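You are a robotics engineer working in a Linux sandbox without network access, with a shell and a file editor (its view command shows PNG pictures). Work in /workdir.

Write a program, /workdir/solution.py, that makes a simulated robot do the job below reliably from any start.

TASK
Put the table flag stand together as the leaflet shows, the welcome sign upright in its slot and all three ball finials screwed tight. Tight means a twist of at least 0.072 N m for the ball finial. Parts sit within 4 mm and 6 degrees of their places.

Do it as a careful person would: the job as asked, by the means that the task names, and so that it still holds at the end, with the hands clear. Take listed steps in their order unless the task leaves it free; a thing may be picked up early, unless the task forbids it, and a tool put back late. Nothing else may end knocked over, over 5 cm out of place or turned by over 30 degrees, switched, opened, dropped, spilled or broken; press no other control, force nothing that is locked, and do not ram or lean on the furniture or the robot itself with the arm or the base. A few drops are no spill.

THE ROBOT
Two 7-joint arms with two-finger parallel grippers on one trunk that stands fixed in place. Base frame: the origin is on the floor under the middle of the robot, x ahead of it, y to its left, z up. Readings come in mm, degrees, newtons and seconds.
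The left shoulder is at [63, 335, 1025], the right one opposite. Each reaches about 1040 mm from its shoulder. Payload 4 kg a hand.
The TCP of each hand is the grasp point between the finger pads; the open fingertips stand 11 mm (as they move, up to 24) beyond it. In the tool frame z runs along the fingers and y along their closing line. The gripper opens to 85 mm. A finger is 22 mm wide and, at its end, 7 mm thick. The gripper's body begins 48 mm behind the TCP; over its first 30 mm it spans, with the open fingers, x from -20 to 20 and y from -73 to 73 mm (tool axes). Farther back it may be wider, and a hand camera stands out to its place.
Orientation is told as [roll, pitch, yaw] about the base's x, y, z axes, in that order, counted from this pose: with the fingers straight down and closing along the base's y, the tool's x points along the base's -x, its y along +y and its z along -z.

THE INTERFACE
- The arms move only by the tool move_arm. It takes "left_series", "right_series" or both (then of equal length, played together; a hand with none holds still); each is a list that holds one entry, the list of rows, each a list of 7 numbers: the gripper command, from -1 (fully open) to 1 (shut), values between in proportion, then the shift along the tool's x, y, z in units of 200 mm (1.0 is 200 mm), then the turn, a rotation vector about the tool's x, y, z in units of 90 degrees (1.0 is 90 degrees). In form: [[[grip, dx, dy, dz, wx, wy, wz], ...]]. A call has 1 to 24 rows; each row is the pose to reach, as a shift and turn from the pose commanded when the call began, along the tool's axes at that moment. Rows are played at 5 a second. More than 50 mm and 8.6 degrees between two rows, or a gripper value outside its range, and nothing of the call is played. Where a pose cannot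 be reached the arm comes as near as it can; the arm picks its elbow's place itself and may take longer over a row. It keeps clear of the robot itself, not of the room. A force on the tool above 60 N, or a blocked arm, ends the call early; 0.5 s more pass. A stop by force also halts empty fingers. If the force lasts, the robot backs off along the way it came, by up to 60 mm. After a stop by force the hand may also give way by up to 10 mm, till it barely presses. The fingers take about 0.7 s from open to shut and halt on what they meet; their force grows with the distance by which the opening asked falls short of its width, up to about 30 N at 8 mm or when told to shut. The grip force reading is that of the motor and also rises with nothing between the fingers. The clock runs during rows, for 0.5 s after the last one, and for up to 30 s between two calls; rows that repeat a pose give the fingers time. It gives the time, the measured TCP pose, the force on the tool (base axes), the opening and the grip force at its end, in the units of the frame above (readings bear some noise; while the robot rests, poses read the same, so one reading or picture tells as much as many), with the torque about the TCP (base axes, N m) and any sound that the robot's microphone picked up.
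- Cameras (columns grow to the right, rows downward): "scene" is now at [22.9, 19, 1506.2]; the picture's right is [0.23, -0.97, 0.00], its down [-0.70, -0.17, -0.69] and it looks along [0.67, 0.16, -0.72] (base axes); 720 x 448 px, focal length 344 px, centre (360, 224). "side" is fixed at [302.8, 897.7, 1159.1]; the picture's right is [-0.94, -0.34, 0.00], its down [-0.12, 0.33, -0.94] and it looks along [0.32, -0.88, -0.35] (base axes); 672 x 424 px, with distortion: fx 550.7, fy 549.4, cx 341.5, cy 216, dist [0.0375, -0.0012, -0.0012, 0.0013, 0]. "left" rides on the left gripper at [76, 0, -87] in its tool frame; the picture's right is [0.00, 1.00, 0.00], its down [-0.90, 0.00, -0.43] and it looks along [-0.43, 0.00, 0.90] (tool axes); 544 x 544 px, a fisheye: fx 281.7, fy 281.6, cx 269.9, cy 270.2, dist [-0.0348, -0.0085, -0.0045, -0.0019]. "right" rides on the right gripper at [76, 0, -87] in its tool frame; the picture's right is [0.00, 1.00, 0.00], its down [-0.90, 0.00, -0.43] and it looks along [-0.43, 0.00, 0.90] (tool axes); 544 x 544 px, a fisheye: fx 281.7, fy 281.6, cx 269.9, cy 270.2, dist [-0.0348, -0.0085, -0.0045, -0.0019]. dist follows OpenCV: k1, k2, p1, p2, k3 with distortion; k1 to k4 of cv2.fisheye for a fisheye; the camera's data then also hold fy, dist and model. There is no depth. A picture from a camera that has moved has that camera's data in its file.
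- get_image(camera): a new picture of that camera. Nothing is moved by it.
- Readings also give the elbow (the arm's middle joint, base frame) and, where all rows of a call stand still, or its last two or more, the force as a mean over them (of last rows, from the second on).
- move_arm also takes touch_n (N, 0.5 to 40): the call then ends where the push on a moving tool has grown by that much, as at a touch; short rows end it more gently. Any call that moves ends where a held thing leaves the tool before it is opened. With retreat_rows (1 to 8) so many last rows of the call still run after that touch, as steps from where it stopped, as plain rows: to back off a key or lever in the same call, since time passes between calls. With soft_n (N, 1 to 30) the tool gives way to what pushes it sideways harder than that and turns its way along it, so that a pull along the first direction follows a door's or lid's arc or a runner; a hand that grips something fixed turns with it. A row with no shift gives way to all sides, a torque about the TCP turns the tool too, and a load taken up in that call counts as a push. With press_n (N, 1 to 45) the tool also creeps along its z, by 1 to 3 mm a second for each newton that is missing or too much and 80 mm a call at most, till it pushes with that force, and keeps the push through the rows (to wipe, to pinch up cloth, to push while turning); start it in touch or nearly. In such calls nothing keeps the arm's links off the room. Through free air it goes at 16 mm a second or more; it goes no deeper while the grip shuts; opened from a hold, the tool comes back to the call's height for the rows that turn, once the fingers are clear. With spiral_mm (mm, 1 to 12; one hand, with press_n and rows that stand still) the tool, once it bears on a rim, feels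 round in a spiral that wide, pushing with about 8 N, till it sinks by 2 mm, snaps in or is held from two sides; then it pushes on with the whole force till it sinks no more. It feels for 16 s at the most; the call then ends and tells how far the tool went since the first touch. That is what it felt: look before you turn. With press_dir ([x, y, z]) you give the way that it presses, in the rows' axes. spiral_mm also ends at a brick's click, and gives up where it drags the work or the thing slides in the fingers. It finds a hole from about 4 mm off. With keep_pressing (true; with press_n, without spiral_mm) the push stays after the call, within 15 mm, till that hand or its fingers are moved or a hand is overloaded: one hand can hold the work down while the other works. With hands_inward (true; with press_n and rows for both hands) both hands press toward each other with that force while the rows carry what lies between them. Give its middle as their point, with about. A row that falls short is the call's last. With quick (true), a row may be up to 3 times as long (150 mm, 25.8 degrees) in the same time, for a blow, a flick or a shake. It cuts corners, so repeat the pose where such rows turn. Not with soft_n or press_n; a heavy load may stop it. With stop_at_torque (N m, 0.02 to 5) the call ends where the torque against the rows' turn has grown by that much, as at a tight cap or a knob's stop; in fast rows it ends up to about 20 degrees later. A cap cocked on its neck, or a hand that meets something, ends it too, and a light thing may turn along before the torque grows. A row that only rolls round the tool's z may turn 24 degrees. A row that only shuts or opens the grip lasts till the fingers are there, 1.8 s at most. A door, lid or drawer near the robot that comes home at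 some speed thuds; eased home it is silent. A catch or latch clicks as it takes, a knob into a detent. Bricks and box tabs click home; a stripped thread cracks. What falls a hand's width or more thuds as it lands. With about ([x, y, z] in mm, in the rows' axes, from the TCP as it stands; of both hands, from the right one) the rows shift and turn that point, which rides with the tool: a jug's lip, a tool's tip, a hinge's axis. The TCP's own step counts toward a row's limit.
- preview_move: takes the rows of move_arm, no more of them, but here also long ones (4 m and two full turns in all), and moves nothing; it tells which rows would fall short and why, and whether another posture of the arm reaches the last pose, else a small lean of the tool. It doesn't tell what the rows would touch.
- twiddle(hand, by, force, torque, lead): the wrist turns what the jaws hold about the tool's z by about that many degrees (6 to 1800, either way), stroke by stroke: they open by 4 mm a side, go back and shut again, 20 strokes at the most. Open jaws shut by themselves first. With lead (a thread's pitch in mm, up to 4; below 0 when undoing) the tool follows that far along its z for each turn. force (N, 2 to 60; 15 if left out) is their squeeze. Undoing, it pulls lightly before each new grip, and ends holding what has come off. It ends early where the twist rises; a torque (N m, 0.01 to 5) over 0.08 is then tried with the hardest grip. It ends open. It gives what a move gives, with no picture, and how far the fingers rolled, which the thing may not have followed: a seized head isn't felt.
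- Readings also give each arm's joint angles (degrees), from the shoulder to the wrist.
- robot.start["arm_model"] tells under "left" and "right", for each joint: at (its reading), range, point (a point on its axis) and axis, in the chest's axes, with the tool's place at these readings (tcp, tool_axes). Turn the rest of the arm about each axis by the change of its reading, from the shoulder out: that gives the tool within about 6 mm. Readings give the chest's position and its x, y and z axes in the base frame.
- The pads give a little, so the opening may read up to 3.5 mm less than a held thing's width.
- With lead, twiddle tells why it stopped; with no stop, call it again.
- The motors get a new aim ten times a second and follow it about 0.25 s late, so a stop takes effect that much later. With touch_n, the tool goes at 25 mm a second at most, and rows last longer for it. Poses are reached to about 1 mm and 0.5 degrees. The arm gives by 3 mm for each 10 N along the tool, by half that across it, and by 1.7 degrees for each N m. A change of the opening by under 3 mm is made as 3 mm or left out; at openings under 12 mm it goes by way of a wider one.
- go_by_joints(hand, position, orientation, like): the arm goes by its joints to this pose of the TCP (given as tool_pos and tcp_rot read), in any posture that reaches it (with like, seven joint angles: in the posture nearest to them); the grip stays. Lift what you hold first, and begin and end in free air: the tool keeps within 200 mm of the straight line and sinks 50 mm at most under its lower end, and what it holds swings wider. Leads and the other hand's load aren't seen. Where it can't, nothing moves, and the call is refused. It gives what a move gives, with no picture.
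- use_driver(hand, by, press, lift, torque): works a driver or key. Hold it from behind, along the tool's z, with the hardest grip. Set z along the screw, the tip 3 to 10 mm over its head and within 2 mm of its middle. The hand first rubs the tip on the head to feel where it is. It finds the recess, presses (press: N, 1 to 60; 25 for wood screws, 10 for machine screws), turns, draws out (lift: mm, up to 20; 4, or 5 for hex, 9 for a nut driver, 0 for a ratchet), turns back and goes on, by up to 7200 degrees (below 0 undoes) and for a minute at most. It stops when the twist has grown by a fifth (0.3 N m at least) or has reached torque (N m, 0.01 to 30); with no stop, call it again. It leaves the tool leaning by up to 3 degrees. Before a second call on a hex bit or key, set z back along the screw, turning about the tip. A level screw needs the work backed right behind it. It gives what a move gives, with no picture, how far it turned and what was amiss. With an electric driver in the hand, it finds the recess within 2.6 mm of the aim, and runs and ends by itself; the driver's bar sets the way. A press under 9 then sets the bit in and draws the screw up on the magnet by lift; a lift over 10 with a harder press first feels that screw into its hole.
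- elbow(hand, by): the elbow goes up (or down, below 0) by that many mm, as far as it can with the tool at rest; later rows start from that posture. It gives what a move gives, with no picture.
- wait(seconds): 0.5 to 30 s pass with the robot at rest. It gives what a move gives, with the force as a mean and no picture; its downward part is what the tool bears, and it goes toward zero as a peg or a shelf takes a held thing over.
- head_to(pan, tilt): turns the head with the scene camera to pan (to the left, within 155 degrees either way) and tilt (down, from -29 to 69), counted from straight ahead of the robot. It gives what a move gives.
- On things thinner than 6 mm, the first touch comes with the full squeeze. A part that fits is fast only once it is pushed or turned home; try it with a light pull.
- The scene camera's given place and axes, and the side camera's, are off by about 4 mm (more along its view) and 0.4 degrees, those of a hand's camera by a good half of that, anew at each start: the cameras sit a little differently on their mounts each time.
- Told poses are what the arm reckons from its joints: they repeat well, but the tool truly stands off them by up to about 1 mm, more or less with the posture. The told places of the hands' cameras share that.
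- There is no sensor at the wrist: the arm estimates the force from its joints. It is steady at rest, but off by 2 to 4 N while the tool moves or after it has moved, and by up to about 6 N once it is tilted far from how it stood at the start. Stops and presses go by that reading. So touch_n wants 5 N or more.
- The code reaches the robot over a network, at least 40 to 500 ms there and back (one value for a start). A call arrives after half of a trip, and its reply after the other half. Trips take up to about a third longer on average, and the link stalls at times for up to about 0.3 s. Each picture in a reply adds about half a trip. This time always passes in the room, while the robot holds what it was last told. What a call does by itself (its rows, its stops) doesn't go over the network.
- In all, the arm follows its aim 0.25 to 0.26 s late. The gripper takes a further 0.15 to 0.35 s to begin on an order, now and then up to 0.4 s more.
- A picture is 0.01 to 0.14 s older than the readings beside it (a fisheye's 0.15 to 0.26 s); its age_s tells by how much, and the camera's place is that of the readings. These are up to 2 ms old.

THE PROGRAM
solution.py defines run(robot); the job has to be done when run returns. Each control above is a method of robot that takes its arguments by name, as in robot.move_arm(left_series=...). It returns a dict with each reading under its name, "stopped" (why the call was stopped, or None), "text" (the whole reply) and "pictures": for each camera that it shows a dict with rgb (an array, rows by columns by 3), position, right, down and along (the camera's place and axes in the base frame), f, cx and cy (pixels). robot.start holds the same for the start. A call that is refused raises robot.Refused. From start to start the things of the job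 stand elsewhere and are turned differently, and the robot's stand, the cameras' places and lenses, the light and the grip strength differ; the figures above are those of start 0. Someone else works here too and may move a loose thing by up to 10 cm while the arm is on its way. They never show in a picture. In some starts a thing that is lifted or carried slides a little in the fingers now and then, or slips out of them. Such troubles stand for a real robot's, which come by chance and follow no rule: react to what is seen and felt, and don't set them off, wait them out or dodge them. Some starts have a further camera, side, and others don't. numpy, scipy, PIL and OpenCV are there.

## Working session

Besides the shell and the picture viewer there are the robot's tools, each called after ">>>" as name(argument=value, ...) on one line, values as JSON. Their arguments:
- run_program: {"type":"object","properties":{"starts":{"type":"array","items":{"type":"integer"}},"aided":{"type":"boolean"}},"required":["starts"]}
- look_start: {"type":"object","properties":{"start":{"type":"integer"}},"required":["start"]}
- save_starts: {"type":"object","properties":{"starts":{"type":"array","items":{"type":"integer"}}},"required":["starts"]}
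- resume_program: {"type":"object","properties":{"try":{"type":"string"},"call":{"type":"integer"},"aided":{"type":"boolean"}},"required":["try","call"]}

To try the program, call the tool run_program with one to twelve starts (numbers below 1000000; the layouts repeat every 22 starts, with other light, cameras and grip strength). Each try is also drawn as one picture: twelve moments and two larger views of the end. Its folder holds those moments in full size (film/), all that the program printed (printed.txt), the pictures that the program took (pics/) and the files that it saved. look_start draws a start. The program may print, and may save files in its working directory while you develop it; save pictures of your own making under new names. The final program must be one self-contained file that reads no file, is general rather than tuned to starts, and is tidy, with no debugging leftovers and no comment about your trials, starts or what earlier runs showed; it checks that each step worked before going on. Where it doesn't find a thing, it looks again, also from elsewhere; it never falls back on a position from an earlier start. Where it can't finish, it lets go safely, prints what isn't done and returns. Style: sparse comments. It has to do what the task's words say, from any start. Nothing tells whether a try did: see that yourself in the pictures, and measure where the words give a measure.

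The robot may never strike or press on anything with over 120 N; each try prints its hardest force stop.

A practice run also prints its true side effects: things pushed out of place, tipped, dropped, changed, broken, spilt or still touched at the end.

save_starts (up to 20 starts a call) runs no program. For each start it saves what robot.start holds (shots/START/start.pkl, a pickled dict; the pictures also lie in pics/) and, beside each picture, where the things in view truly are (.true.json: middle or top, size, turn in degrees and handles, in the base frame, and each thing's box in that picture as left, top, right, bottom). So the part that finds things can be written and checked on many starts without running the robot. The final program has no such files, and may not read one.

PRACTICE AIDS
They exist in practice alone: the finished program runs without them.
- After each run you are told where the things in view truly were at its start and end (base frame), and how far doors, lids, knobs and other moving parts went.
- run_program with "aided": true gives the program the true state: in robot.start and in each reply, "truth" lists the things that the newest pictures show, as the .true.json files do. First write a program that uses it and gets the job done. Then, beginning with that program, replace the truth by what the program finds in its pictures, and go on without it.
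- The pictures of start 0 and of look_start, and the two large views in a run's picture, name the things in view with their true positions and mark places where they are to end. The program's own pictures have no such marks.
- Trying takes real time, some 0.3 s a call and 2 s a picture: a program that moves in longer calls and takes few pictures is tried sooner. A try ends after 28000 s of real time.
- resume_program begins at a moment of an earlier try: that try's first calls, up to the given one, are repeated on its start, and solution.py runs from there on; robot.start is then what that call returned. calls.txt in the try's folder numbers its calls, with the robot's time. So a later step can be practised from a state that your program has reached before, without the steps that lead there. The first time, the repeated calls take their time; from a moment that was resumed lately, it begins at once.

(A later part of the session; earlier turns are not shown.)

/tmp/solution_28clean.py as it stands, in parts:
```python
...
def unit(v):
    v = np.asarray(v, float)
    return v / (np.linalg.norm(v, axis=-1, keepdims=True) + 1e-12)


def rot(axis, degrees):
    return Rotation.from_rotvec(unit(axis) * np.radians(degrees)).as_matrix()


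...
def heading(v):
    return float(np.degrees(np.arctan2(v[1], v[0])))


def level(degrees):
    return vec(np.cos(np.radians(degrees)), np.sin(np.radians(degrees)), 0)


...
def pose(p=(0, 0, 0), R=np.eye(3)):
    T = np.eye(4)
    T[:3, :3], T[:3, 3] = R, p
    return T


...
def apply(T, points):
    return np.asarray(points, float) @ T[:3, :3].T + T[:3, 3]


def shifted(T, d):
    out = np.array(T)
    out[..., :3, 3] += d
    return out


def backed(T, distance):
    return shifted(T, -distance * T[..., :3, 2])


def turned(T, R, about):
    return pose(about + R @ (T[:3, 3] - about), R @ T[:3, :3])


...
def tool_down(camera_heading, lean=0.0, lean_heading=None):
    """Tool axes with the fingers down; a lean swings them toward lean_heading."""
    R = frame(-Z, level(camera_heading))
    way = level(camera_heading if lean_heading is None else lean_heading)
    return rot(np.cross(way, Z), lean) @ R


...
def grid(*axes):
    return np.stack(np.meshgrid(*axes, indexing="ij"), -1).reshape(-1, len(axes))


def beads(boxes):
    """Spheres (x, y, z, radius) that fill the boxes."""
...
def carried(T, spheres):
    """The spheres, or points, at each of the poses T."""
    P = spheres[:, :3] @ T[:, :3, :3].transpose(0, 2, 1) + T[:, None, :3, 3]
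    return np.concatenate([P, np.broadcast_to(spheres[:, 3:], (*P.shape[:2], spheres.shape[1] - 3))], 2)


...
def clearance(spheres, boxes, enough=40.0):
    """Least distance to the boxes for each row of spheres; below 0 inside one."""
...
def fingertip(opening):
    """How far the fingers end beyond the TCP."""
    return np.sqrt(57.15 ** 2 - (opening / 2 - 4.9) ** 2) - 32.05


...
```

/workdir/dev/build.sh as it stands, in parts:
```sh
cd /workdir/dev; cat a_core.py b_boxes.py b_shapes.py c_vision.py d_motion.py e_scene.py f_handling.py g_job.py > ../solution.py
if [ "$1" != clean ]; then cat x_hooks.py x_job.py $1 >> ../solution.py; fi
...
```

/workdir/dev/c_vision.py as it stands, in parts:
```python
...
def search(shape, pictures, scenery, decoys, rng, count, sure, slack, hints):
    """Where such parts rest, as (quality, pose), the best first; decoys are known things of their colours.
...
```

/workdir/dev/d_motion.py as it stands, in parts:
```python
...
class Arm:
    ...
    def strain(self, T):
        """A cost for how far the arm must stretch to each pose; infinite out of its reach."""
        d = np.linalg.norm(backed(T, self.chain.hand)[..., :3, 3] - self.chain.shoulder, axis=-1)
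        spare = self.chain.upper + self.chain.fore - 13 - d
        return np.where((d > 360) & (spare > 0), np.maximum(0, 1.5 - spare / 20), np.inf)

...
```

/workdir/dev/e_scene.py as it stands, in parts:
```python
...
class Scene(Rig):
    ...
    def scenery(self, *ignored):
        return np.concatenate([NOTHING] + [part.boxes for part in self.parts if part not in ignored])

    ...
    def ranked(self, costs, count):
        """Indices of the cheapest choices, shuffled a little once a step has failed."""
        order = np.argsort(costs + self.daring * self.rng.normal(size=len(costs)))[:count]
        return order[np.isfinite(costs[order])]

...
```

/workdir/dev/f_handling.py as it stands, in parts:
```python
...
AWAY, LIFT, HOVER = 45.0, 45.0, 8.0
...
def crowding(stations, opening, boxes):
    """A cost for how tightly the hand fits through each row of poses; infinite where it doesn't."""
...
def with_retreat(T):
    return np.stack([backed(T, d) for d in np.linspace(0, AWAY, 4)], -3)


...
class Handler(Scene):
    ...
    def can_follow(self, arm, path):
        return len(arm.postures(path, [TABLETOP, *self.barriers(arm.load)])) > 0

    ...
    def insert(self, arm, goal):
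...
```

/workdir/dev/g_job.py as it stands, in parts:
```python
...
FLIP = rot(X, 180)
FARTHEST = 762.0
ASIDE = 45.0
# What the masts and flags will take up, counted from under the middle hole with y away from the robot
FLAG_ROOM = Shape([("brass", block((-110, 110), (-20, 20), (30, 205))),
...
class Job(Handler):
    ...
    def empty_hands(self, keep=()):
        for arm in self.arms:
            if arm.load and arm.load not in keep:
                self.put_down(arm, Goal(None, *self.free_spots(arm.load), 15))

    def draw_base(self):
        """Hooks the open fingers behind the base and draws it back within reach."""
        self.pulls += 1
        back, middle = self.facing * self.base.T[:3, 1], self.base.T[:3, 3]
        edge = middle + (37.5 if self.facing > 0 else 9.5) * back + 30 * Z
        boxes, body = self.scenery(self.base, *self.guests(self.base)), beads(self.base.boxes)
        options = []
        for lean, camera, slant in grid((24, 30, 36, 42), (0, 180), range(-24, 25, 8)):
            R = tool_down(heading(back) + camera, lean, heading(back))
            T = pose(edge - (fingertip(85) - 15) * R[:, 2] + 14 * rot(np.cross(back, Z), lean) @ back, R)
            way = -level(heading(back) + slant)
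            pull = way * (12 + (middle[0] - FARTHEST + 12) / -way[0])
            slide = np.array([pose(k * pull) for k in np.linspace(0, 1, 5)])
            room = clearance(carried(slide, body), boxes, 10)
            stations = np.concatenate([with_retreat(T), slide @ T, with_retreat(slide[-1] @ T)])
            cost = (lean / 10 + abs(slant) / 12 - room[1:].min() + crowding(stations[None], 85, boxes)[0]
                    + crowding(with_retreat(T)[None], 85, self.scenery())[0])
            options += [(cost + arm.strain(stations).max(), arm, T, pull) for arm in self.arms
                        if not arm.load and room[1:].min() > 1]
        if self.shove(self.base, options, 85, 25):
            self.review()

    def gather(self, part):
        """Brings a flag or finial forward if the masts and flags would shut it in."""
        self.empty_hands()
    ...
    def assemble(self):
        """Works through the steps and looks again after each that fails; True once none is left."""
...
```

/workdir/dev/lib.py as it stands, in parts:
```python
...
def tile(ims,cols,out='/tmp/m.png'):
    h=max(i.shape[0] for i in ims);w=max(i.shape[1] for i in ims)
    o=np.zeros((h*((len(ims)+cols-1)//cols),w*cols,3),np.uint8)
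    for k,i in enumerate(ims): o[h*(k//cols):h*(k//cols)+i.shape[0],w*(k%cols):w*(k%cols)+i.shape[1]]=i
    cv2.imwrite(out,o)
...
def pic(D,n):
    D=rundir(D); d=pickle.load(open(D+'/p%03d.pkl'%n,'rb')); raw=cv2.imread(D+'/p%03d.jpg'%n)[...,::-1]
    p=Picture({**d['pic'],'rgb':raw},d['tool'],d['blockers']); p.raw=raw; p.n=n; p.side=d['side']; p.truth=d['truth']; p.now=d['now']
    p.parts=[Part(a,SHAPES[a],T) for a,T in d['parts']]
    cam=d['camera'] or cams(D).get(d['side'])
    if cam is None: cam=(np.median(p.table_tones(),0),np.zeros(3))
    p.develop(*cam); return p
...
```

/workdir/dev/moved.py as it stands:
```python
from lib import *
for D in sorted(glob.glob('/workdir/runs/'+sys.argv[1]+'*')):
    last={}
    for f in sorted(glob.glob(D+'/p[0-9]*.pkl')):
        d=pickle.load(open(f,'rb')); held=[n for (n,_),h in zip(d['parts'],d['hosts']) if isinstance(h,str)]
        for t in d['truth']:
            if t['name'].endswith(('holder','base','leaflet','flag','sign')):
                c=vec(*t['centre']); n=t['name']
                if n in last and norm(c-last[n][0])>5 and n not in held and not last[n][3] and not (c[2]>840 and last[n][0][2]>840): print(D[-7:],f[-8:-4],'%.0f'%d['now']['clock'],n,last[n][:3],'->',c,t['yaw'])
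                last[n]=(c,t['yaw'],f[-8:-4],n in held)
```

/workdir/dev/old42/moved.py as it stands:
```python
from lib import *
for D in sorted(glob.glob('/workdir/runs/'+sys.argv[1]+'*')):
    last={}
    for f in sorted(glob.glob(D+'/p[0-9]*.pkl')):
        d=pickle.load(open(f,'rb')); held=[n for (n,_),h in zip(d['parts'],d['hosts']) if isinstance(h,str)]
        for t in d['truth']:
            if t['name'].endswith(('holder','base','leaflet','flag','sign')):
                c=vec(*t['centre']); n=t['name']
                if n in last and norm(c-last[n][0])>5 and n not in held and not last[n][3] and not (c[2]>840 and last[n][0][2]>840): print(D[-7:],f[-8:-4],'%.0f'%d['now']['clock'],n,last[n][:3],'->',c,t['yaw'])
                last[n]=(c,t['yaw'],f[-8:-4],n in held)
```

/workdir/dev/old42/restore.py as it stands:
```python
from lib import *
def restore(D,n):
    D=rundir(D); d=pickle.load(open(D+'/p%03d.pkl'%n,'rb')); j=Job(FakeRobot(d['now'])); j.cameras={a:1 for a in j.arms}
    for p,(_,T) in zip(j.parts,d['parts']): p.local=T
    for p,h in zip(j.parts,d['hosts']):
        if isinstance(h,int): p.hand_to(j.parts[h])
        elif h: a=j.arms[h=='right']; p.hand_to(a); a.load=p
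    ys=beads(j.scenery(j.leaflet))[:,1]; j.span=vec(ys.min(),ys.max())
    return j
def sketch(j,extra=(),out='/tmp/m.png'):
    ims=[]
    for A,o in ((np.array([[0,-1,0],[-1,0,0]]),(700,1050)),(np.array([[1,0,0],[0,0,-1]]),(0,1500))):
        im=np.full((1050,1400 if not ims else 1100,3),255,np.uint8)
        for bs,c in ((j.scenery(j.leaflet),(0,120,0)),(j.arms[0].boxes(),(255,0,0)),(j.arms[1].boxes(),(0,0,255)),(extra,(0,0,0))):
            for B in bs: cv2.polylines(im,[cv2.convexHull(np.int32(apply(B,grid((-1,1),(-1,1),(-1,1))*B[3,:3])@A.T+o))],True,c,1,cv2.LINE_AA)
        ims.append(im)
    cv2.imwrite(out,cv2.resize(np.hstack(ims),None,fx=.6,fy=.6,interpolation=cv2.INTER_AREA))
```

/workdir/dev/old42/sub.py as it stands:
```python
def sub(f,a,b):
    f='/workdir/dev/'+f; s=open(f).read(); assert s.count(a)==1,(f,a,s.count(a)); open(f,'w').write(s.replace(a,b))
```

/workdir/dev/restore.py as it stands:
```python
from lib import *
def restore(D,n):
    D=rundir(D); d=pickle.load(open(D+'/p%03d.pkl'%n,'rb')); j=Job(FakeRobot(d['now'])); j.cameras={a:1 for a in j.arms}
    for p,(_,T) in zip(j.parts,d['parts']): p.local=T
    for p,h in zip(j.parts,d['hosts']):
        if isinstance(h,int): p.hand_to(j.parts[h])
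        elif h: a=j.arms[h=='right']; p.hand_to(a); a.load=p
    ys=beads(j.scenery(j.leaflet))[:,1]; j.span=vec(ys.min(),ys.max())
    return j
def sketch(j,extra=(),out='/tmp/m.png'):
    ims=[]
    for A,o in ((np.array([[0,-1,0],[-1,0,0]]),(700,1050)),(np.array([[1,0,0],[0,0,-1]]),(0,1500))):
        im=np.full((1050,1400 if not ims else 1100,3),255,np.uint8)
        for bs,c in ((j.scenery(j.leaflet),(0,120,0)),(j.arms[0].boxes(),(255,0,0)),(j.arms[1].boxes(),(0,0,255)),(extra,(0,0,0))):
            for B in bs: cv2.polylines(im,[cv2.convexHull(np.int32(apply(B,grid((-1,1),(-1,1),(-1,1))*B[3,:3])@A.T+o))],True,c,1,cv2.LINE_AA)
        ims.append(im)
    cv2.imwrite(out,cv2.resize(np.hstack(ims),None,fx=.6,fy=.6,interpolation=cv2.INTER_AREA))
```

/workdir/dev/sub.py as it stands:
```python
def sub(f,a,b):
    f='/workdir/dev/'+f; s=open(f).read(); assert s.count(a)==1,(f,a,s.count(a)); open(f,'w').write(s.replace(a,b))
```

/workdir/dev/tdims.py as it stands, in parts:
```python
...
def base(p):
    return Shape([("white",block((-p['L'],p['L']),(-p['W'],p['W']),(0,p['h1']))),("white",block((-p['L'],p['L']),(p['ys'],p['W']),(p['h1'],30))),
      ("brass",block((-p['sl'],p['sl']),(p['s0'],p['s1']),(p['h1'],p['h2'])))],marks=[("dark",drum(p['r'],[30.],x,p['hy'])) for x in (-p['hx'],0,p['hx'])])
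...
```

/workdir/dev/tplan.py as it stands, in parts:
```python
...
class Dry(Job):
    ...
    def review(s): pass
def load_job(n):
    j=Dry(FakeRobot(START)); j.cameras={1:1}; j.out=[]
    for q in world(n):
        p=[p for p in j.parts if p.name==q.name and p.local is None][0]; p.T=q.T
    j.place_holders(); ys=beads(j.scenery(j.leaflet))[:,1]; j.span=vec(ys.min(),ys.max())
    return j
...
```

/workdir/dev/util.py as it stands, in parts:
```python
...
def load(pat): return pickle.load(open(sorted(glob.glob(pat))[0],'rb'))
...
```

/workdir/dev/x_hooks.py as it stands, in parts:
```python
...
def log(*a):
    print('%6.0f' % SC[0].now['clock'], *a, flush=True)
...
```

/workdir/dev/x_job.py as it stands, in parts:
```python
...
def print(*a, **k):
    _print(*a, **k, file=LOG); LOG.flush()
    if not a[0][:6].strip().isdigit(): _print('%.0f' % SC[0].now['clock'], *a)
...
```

```bash
cd /workdir/dev; export OMP_NUM_THREADS=1; python - <<'E'
from restore import *
for n in (237,238,239,240,241):
    d=pickle.load(open('/workdir/runs/044_start131/p%03d.pkl'%n,'rb')); s=d['side']; print(n,d['now']['clock'],s,d['now'][s+'_tool_pos'],d['now'][s+'_tcp_rot'],[(t['centre'],t['tilt']) for t in d['truth'] if 'finial' in t['name']])
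tile([np.ascontiguousarray(pic('044_start131',n).raw[...,::-1]) for n in (237,238,239)],3)
j=restore('044_start131',239); print(j.span)
for p in j.parts: print(p.name,p.middle if p.local is not None else None)
E
grep -n -E " 21(7[0-9]|8[0-5])\.[0-9] s" ../runs/044_start131/calls.txt; ls ../runs/044_start131/ | grep -v "^[pf][0-9]"; ls ../runs/044_start131/film; sed -n '/^  2145/,/^  2185/p' ../runs/044_start131/log.txt | cut -c1-250
```

```text
237 2144.9 right [585.9, -45.7, 825.9] [0.1, -30.0, 150.1] [([718.0, 85.0, 929.0], 0), ([725.0, 175.0, 894.0], 0), ([592.0, -49.0, 749.0], 88)]
238 2162.7 left [585.9, 4.7, 786.6] [-3.0, 57.7, 93.7] [([718.0, 85.0, 929.0], 0), ([725.0, 175.0, 894.0], 0), ([592.0, -49.0, 749.0], 88)]
239 2171.8 left [591.3, -33.5, 807.8] [-2.9, 57.7, 93.1] [([718.0, 85.0, 929.0], 0), ([725.0, 175.0, 894.0], 0), ([593.0, -49.0, 793.0], 87)]
240 2198.1 left [737.3, 489.3, 989.0] [0.1, 25.0, -179.3] [([718.0, 85.0, 929.0], 0), ([725.0, 175.0, 894.0], 0), ([705.0, 127.0, 9.0], 88)]
241 2206.9 left [724.6, 175.5, 989.0] [-0.2, 25.0, -172.5] [([718.0, 85.0, 929.0], 0), ([725.0, 175.0, 894.0], 0), ([705.0, 127.0, 9.0], 88)]
[-156.62  316.5 ]
leaflet [950.75  92.51 873.11]
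base [733.3   84.38 754.33]
welcome sign [757.96  82.69 765.28]
tall mast [718.9   85.02 834.41]
short mast [713.91  -4.65 816.74]
short mast [724.88 175.16 817.11]
pink flag [739.74  19.6  850.42]
red flag [721.1  119.88 885.98]
white flag [726.97 210.23 851.21]
ball finial [724.82 175.37 893.22]
ball finial [718.65  84.76 928.42]
ball finial [592.63 -48.97 793.64]
sign holder [624.17 170.81 748.  ]
mast holder [641.3  292.53 754.  ]
flag holder [ 655.57 -111.03  760.54]
1088:1088 2170.6 s move_arm
1089:1089 2171.8 s wait
1090:1090 2171.9 s get_image
1091:1091 2173.8 s go_by_joints
1092:1092 2176.1 s go_by_joints
1093:1093 2177.5 s go_by_joints
1094:1094 2178.9 s go_by_joints
1095:1095 2180.3 s move_arm
1096:1096 2181.9 s move_arm
1097:1097 2184.9 s move_arm
calls.txt
film
film.png
log.txt
pics
printed.txt
solution.py
00_0s.png
01_79s.png
02_187s.png
03_368s.png
04_704s.png
05_967s.png
06_1333s.png
07_1826s.png
08_2491s.png
09_2908s.png
10_3396s.png
11_3882s.png
  2145 examine ball finial True p237 [592.3 -48.2 749.1] err [0.3 0.8 0.1] yaw -159/-75 tilt 88/88
  2145 set_aside ball finial
  2145 pick ball finial left w30 slew -15 lean 58 [590.3 -32.9 762.9]
  2169  close_in left open 30.9 off [0.5 0.2 0.4] F [-2.3, 1.7, 1.5] | f126 p238 ball f 27/42 d[ 0.3 -1.   0. ] err [ 0.6 -0.2  0.2] yaw -160/-75 tilt 88/88
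  2172  fit_load f127 p239 ball f 27/44 d[ 0.7  0.1 -0.6] err [0.3 0.1 0.1] tilt 89/87
  2179  carry True lean 58
Could not put a finial on: stopped in row 5 (left hand): the held thing left the tool; the commanded pose is now the measured one
  2180 lose ball finial
  2182   ! move_arm {'heard': 'thud, thud, thud'} 
  2185 survey 
```

View /tmp/m.png

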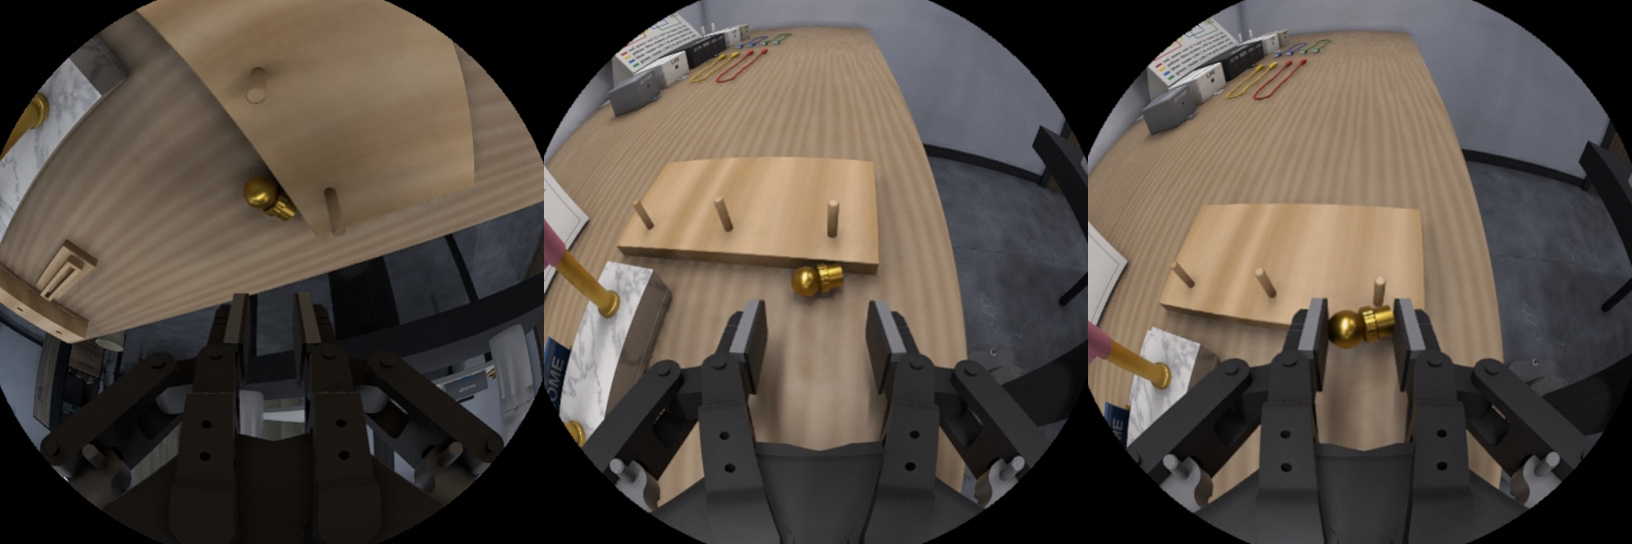

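```bash
cd /workdir/runs; cat > /tmp/f.py <<'E'
import glob,re,collections
C=collections.Counter(); S=collections.Counter(); 
for f in sorted(sum([glob.glob('/workdir/runs/%s_*/log.txt'%r) for r in ('028','031','035','039','040','044')],[])):
    L=open(f).read().split('\n'); cur=None; out=[]
    for i,l in enumerate(L):
        m=re.match(r' *(\d+) pick (.*?) (left|right) w(\d+) (slew (-?\d+) )?lean (\d+) \[(.*)\]',l)
        if m: cur=(m.group(2).split()[-1],m.group(4),m.group(6) not in (None,'0','-0')); C[cur]+=1; pl=l; t0=int(m.group(1))
        if ' close_in ' in l and cur: tc=int(l.split()[0])
        if l.startswith('Could not') and 'left the tool' in l:
            S[cur]+=1; 
            t=next((int(x.split()[0]) for x in L[i+1:] if x[:6].strip().isdigit()),0)
            out.append('%s%s +%ds %s'%(cur[0],cur[1],t-tc,re.search(r'row \d+',l).group(0) if 'row' in l else ''))
    if out: print(f.split('/')[-2],out)
for k in sorted(C): print(k,C[k],S[k])
E
python /tmp/f.py
```

```text
028_start52 ['finial18 +9s ']
031_start55 ['mast12 +13s ']
031_start59 ['flag55 +6s ']
035_start75 ['finial18 +1s row 6']
035_start82 ['sign4 +2s row 6', 'finial18 +2s row 6']
035_start83 ['flag55 +13s ']
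035_start85 ['finial18 +2s row 6']
039_start94 ['finial18 +6s ']
039_start97 ['flag2 +5s ']
039_start98 ['sign4 +1s row 5', 'flag2 +6s ']
039_start99 ['finial18 +2s row 6']
040_start106 ['flag55 +11s ', 'finial18 +16s ']
040_start107 ['flag2 +2s row 6']
040_start109 ['flag55 +-1986s row 1', 'flag14 +3s ', 'finial18 +2s row 6', 'flag2 +1s row 6']
044_start130 ['finial18 +2s row 6', 'finial18 +3s row 6']
044_start131 ['finial18 +6s ', 'finial18 +5s ', 'finial30 +11s row 5']
('finial', '18', False) 253 12
('finial', '18', True) 8 0
('finial', '30', False) 4 0
('finial', '30', True) 1 1
('flag', '14', False) 36 1
('flag', '2', False) 162 4
('flag', '2', True) 3 0
('flag', '55', False) 41 3
('flag', '55', True) 6 1
('mast', '12', False) 215 1
('sign', '4', False) 77 2
```

```bash
cd /workdir/dev; export OMP_NUM_THREADS=1; for r in 028 031 035 039 040; do python moved.py $r | grep -E "base" | cut -c1-170; done; cat tplan.py
```

```text
start47 p015 113 flag stand base (array([737.,  83., 755.]), -96.0, 'p014') -> [706.  83. 755.] -102.0
start62 p017 161 flag stand base (array([747., 163., 755.]), -91.0, 'p016') -> [769. 120. 755.] -91.0
start62 p022 239 flag stand base (array([769., 120., 755.]), -91.0, 'p021') -> [750. 120. 755.] -91.0
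start76 p074 629 flag stand base (array([738., 129., 755.]), 90.0, 'p073') -> [718. 107. 755.] 102.0
start77 p015 121 flag stand base (array([749.,  96., 755.]), -85.0, 'p014') -> [699. 148. 755.] -84.0
start99 p015 124 flag stand base (array([749.,  96., 755.]), -85.0, 'p014') -> [693. 136. 755.] -83.0
tart113 p020 178 flag stand base (array([737.,  83., 755.]), -96.0, 'p019') -> [785.  76. 755.] -97.0
tart113 p028 268 flag stand base (array([785.,  76., 755.]), -97.0, 'p027') -> [774.  77. 755.] -98.0
tart113 p036 340 flag stand base (array([774.,  77., 755.]), -98.0, 'p035') -> [762.  78. 755.] -99.0
from lib import *
from sim import world
def desc(plan):
    _,arm,g,T,_,seat=plan
    return '%s%.0f/%.0f%s'%(arm.side[0],g.width,angle(T[:3,2],-Z),('s%d'%g.slew if g.slew else '')+('TAIL' if plan.hold[0,3]>70 and g.width<2 and plan.hold[0,2]<-.45 and backed(plan.hold,-16)[0,3]>52 else ''))
class Dry(Job):
    def find(s,p): return True
    def pick(s,p,plan): s.out.append(p.name[:2]+':'+desc(plan)); plan.arm.load=p; plan.arm.grasps=plan.grasps; s.last=plan
    def put_down(s,arm,goal): arm.load.T=goal.seats[goal.costs.argmin()]; arm.load=None; s.out[-1]+='>aside'
    def insert(s,arm,goal):
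        p=arm.load; p.host=goal.host; p.local=goal.seats[s.last.seat]; arm.load=None
        if p in s.flags: s.out[-1]+='@%.0f'%s.aside(p)
    def aim(s,flag,aside,tolerance):
        for _ in range(7):
            e=s.facing*(aside-s.aside(flag))
            if abs(e)<tolerance: return
            a,path,turn=s.turning_plan(flag.host,e); s.out.append('t%.0f'%turn); flag.local=flag.local@pose(R=rot(Z*flag.local[2,2],turn))
    def tighten(s,f,flag):
        a,sh,path=s.screwing_plan(f,flag); s.out.append('[%s%.0f/%.0f]'%(a.side[0],sh[0],sh[1]-sh[2])); s.tight.add(f)
        flag.local=flag.local@pose(R=rot(Z*flag.local[2,2],-s.facing*s.aside(flag)))
    def survey(s): pass
    def review(s): pass
def load_job(n):
    j=Dry(FakeRobot(START)); j.cameras={1:1}; j.out=[]
    for q in world(n):
        p=[p for p in j.parts if p.name==q.name and p.local is None][0]; p.T=q.T
    j.place_holders(); ys=beads(j.scenery(j.leaflet))[:,1]; j.span=vec(ys.min(),ys.max())
    return j
if __name__=='__main__':
  for n in eval(sys.argv[1]):
    j=load_job(n); t0=time.time(); miss=[p.name for p in j.parts if p.local is None]
    if any('holder' not in m for m in miss): print(n,'missing',miss); continue
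    ok=j.assemble()
    print(n,ok,'%.0fs'%(time.time()-t0),'x%.0f'%j.base.T[0,3],' '.join(j.out),flush=True)
```

```bash
cd /workdir/dev; export OMP_NUM_THREADS=1; cat > /tmp/e.py <<'E'
from sub import sub
sub('g_job.py','''        if self.shove(self.base, options, 85, 25):
            self.review()
''','''        if self.shove(self.base, options, 85, 25):
            self.review()
        else:
            self.empty_hands()
''')
E
PYTHONPATH=. python /tmp/e.py; cat > tmove.py <<'E'
from tplan import *
def shove(s,part,options,opening,force):
    for i in s.ranked(np.array([o[0] for o in options]),20):
        _,arm,T,shift=options[i]
        if s.can_follow(arm,[backed(T,AWAY),T,shifted(T,shift)]):
            part.T=shifted(part.T,shift-18*unit(shift)); s.out.append('pull%s%.0f'%(arm.side[0],part.T[0,3])); return True
    s.out.append('NOPULL%d'%sum(np.isfinite(o[0]) for o in options)); return False
Dry.shove=shove
def displaced(seed,back):
    rng=np.random.default_rng(seed); j=load_job(seed%22); T=j.base.T
    for _ in range(200):
        d=rng.uniform(30,100)*level(rng.uniform(0,360)); j.base.T=shifted(turned(T,rot(Z,rng.uniform(-12,12)),T[:3,3]),d)
        if clearance(beads(j.base.boxes)[None],j.scenery(j.base),20)[0]>8 and (j.base.T[0,3]>762)==back: return j,d
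    return None,None
if __name__=='__main__':
  mode=sys.argv[2]
  for seed in eval(sys.argv[1]):
    j,d=displaced(seed,mode!='front'); t0=time.time()
    if j is None: continue
    x=j.base.T[:2,3]
    if mode=='pull':
        while j.base.T[0,3]>FARTHEST and j.pulls<5: j.draw_base()
        ok=j.base.T[0,3]<=FARTHEST
    else: ok=j.assemble()
    print(seed,ok,'%.0fs'%(time.time()-t0),x,'facing',j.facing,' '.join(j.out),flush=True)
E
(timeout 500 python tmove.py 'range(44)' pull > /tmp/p1.txt 2>&1 &  timeout 500 python tmove.py 'range(44,88)' pull > /tmp/p2.txt 2>&1; wait); cat /tmp/p1.txt /tmp/p2.txt | cut -c1-120
```

```text
0 False 3s [840.02 199.86] facing 1.0 NOPULL0 NOPULL0 NOPULL0 NOPULL0 NOPULL0
1 True 1s [800.66  60.84] facing 1.0 pulll756
2 True 1s [782.59 107.65] facing 1.0 pulll756
3 False 3s [795.73 122.45] facing 1.0 NOPULL0 NOPULL0 NOPULL0 NOPULL0 NOPULL0
4 True 1s [794.63  38.76] facing 1.0 pulll755
6 False 3s [786.4   66.91] facing 1.0 NOPULL0 NOPULL0 NOPULL0 NOPULL0 NOPULL0
7 True 1s [780.76 208.55] facing 1.0 pulll756
8 True 1s [805.72  38.78] facing 1.0 pulll756
9 True 1s [804.58  74.66] facing 1.0 pulll756
11 False 3s [806.92  32.22] facing 1.0 NOPULL0 NOPULL0 NOPULL0 NOPULL0 NOPULL0
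12 True 1s [763.68  44.9 ] facing -1.0 pulll756
13 True 1s [793.63 -41.43] facing -1.0 pullr756
15 True 1s [823.84 187.26] facing 1.0 pulll756
18 True 1s [782.15 156.24] facing 1.0 pulll756
19 True 1s [781.1  179.31] facing -1.0 pulll756
20 True 1s [764.8   69.74] facing 1.0 pulll756
21 True 1s [782.13  88.4 ] facing -1.0 pulll756
22 True 1s [791.38 198.55] facing 1.0 pulll756
23 True 1s [833.42  88.7 ] facing 1.0 pulll756
24 True 1s [811.75 111.44] facing 1.0 pulll756
25 True 1s [778.25  83.08] facing 1.0 pulll756
26 True 1s [783.22  47.71] facing 1.0 pulll756
28 False 3s [785.19  67.68] facing 1.0 NOPULL0 NOPULL0 NOPULL0 NOPULL0 NOPULL0
29 True 1s [801.04 205.78] facing 1.0 pulll756
30 True 1s [767.58 -26.98] facing 1.0 pullr756
31 True 1s [810.92 157.46] facing 1.0 pulll755
33 True 1s [781.58  83.13] facing 1.0 pulll756
34 True 1s [766.8    4.99] facing -1.0 pulll756
35 True 1s [789.77  -3.62] facing -1.0 pullr755
37 True 1s [835.67 176.85] facing 1.0 pulll756
40 True 1s [808.78 215.61] facing 1.0 pulll756
41 True 1s [816.37 162.96] facing -1.0 pulll755
42 True 1s [772.89  36.96] facing 1.0 pulll756
43 True 1s [805.82 104.55] facing -1.0 pulll756
44 False 3s [837.81 138.46] facing 1.0 NOPULL0 NOPULL0 NOPULL0 NOPULL0 NOPULL0
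45 True 1s [808.89 102.52] facing 1.0 pulll756
46 True 1s [824.61 136.56] facing 1.0 pulll756
47 True 1s [773.46  75.3 ] facing 1.0 pulll756
48 True 1s [774.34 105.44] facing 1.0 pulll756
50 True 1s [766.51  89.02] facing 1.0 pulll756
51 True 1s [765.1  226.17] facing 1.0 pulll756
52 True 1s [810.58  48.75] facing 1.0 pulll756
53 False 3s [801.38 177.34] facing 1.0 NOPULL0 NOPULL0 NOPULL0 NOPULL0 NOPULL0
55 False 3s [809.68  31.91] facing 1.0 NOPULL0 NOPULL0 NOPULL0 NOPULL0 NOPULL0
56 True 1s [764.23  67.62] facing -1.0 pulll756
57 True 1s [805.79  62.44] facing -1.0 pulll756
59 True 1s [767.   189.96] facing 1.0 pulll756
62 True 1s [793.33 116.06] facing 1.0 pulll756
63 True 1s [797.12 202.64] facing -1.0 pulll756
64 True 1s [794.13  69.98] facing 1.0 pulll756
65 True 1s [780.71  97.25] facing -1.0 pulll756
66 False 3s [785.27 222.73] facing 1.0 NOPULL0 NOPULL0 NOPULL0 NOPULL0 NOPULL0
67 True 1s [790.76  11.56] facing 1.0 pullr756
68 True 1s [814.99  81.82] facing 1.0 pulll756
69 True 1s [811.01 116.81] facing 1.0 pulll756
70 True 1s [783.52  78.82] facing 1.0 pulll756
72 True 1s [798.89  73.92] facing 1.0 pulll755
73 True 1s [782.85 202.49] facing 1.0 pulll756
74 True 1s [825.4   32.44] facing 1.0 pulll756
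75 True 1s [797.13  87.24] facing 1.0 pulll756
77 True 1s [806.48  97.03] facing 1.0 pulll756
78 True 1s [769.53   3.52] facing -1.0 pullr756
79 True 1s [765.72  46.98] facing -1.0 pulll756
81 True 1s [796.23 173.94] facing 1.0 pulll756
84 True 1s [790.7  125.38] facing 1.0 pulll756
85 False 3s [774.33 162.63] facing -1.0 NOPULL0 NOPULL0 NOPULL0 NOPULL0 NOPULL0
86 True 1s [802.01  71.36] facing 1.0 pulll756
87 True 1s [777.83 112.7 ] facing -1.0 pulll756
```

```bash
cd /workdir/dev; export OMP_NUM_THREADS=1; cat > /tmp/g.py <<'E'
import sys; sys.path.insert(0,'/workdir/dev')
from tmove import *
ims=[]
for seed in (0,3,6,11,28,44,53,55,66,85):
    j,d=displaced(seed,True); s=j
    back, middle = s.facing * s.base.T[:3, 1], s.base.T[:3, 3]
    edge = middle + (37.5 if s.facing > 0 else 9.5) * back + 30 * Z
    boxes, body = s.scenery(s.base), beads(s.base.boxes); rows=[]
    for lean, camera, slant in grid((24, 30, 36, 42), (0, 180), range(-24, 25, 8)):
        R = tool_down(heading(back) + camera, lean, heading(back))
        T = pose(edge - (fingertip(85) - 15) * R[:, 2] + 14 * rot(np.cross(back, Z), lean) @ back, R)
        way = -level(heading(back) + slant)
        pull = way * (12 + (middle[0] - FARTHEST + 12) / -way[0])
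        slide = np.array([pose(k * pull) for k in np.linspace(0, 1, 5)])
        room = clearance(carried(slide, body), boxes, 10)
        stations = np.concatenate([with_retreat(T), slide @ T, with_retreat(slide[-1] @ T)])
        rows.append((room[1:].min()>1,np.isfinite(crowding(stations[None], 85, boxes)[0]),np.isfinite(crowding(with_retreat(T)[None], 85, s.scenery())[0]),np.isfinite(min(a.strain(stations).max() for a in s.arms))))
    print(seed,middle,'room/hand/start/reach',np.sum(rows,0))
    im=np.full((450,700,3),255,np.uint8)
    for p in j.parts:
        for B in p.boxes: cv2.polylines(im,[cv2.convexHull(np.int32(apply(B,grid((-1,1),(-1,1),(-1,1))*B[3,:3])@np.array([[0,-1,0],[-1,0,0]]).T+(450,1000)))],True,(0,0,255) if p is j.base else (0,120,0),1,cv2.LINE_AA)
    cv2.putText(im,str(seed),(5,25),0,.9,(0,0,0),2); ims.append(cv2.resize(im,None,fx=.6,fy=.6,interpolation=cv2.INTER_AREA))
tile(ims,4)
E
python /tmp/g.py
```

```text
0 [840.02 199.86 740.  ] room/hand/start/reach [16  0  0 56]
3 [795.73 122.45 740.  ] room/hand/start/reach [ 0 56 56 56]
6 [786.4   66.91 740.  ] room/hand/start/reach [ 0 56 56 56]
11 [806.92  32.22 740.  ] room/hand/start/reach [ 0 56 56 42]
28 [785.19  67.68 740.  ] room/hand/start/reach [ 0 56 56 56]
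44 [837.81 138.46 740.  ] room/hand/start/reach [ 0  9 14 42]
53 [801.38 177.34 740.  ] room/hand/start/reach [ 0 56 56 56]
55 [809.68  31.91 740.  ] room/hand/start/reach [ 0 56 56 42]
66 [785.27 222.73 740.  ] room/hand/start/reach [ 0 56 56 56]
85 [774.33 162.63 740.  ] room/hand/start/reach [ 0 56 56 56]
```

View /tmp/m.png

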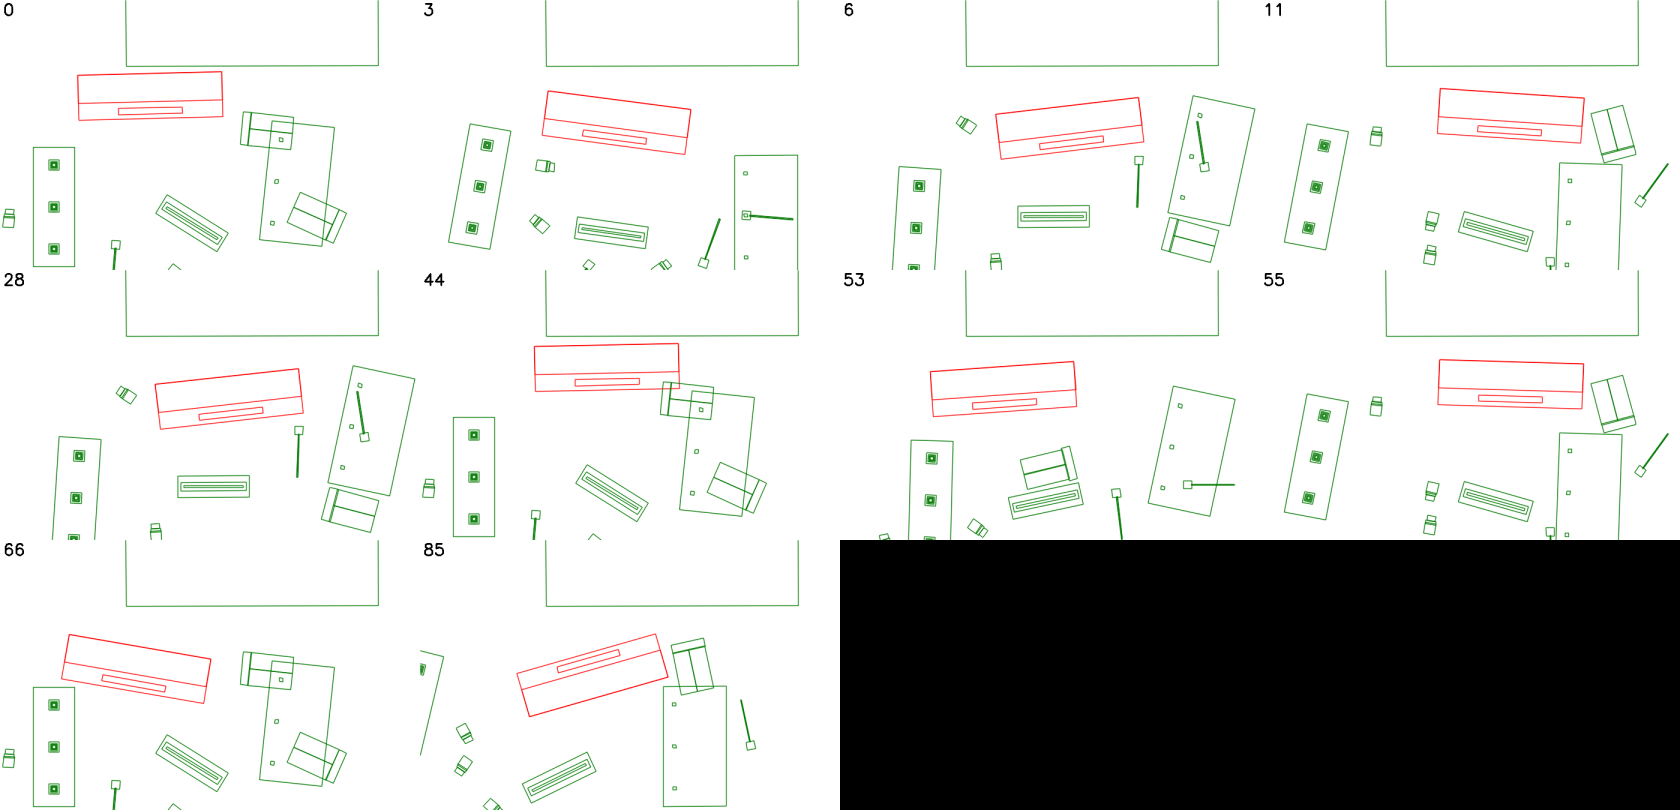

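```bash
cd /workdir/dev; export OMP_NUM_THREADS=1; cat > /tmp/e.py <<'E'
from sub import sub
sub('g_job.py','range(-24, 25, 8)):','range(-48, 49, 8)):')
sub('g_job.py','''            pull = way * (12 + (middle[0] - FARTHEST + 12) / -way[0])
            slide = np.array([pose(k * pull) for k in np.linspace(0, 1, 5)])
            room = clearance(carried(slide, body), boxes, 10)
''','''            pull = way * (SLACK + (middle[0] - FARTHEST + 6) / -way[0])
            slide = np.array([pose(k * pull) for k in np.linspace(0, 1, 5)])
            room = clearance(carried(np.array([pose(k * (pull - SLACK * way)) for k in np.linspace(0, 1, 5)]), body),
                             boxes, 10)
''')
sub('g_job.py','''FARTHEST = 762.0
''','''FARTHEST = 762.0
SLACK = 16.0  # how far a hooked finger goes before the base follows
''')
E
PYTHONPATH=. python /tmp/e.py; (timeout 500 python tmove.py '(0,3,6,11,28,44,53,55,66,85)' pull > /tmp/p1.txt 2>&1 &  timeout 500 python tmove.py 'range(88,150)' pull > /tmp/p2.txt 2>&1; wait); cat /tmp/p1.txt; grep -c True /tmp/p2.txt; grep False /tmp/p2.txt | cut -c1-120
```

```text
0 False 5s [840.02 199.86] facing 1.0 NOPULL0 NOPULL0 NOPULL0 NOPULL0 NOPULL0
3 True 1s [795.73 122.45] facing 1.0 pulll758
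6 True 1s [786.4   66.91] facing 1.0 pulll758
11 True 1s [806.92  32.22] facing 1.0 pulll757
28 True 1s [785.19  67.68] facing 1.0 pulll757
44 False 6s [837.81 138.46] facing 1.0 NOPULL0 NOPULL0 NOPULL0 NOPULL0 NOPULL0
53 True 1s [801.38 177.34] facing 1.0 pulll757
55 True 1s [809.68  31.91] facing 1.0 pulll757
66 False 6s [785.27 222.73] facing 1.0 NOPULL0 NOPULL0 NOPULL0 NOPULL0 NOPULL0
85 True 1s [774.33 162.63] facing -1.0 pulll758
46
```

```bash
cd /workdir/dev; export OMP_NUM_THREADS=1; (timeout 540 python tmove.py 'range(200,260)' back > /tmp/p1.txt 2>&1 &  timeout 540 python tmove.py 'range(300,360)' front > /tmp/p2.txt 2>&1; wait); for f in /tmp/p1.txt /tmp/p2.txt; do grep -c True $f; grep -v True $f | uniq -c | cut -c1-220; done
```

```text
33
33
```

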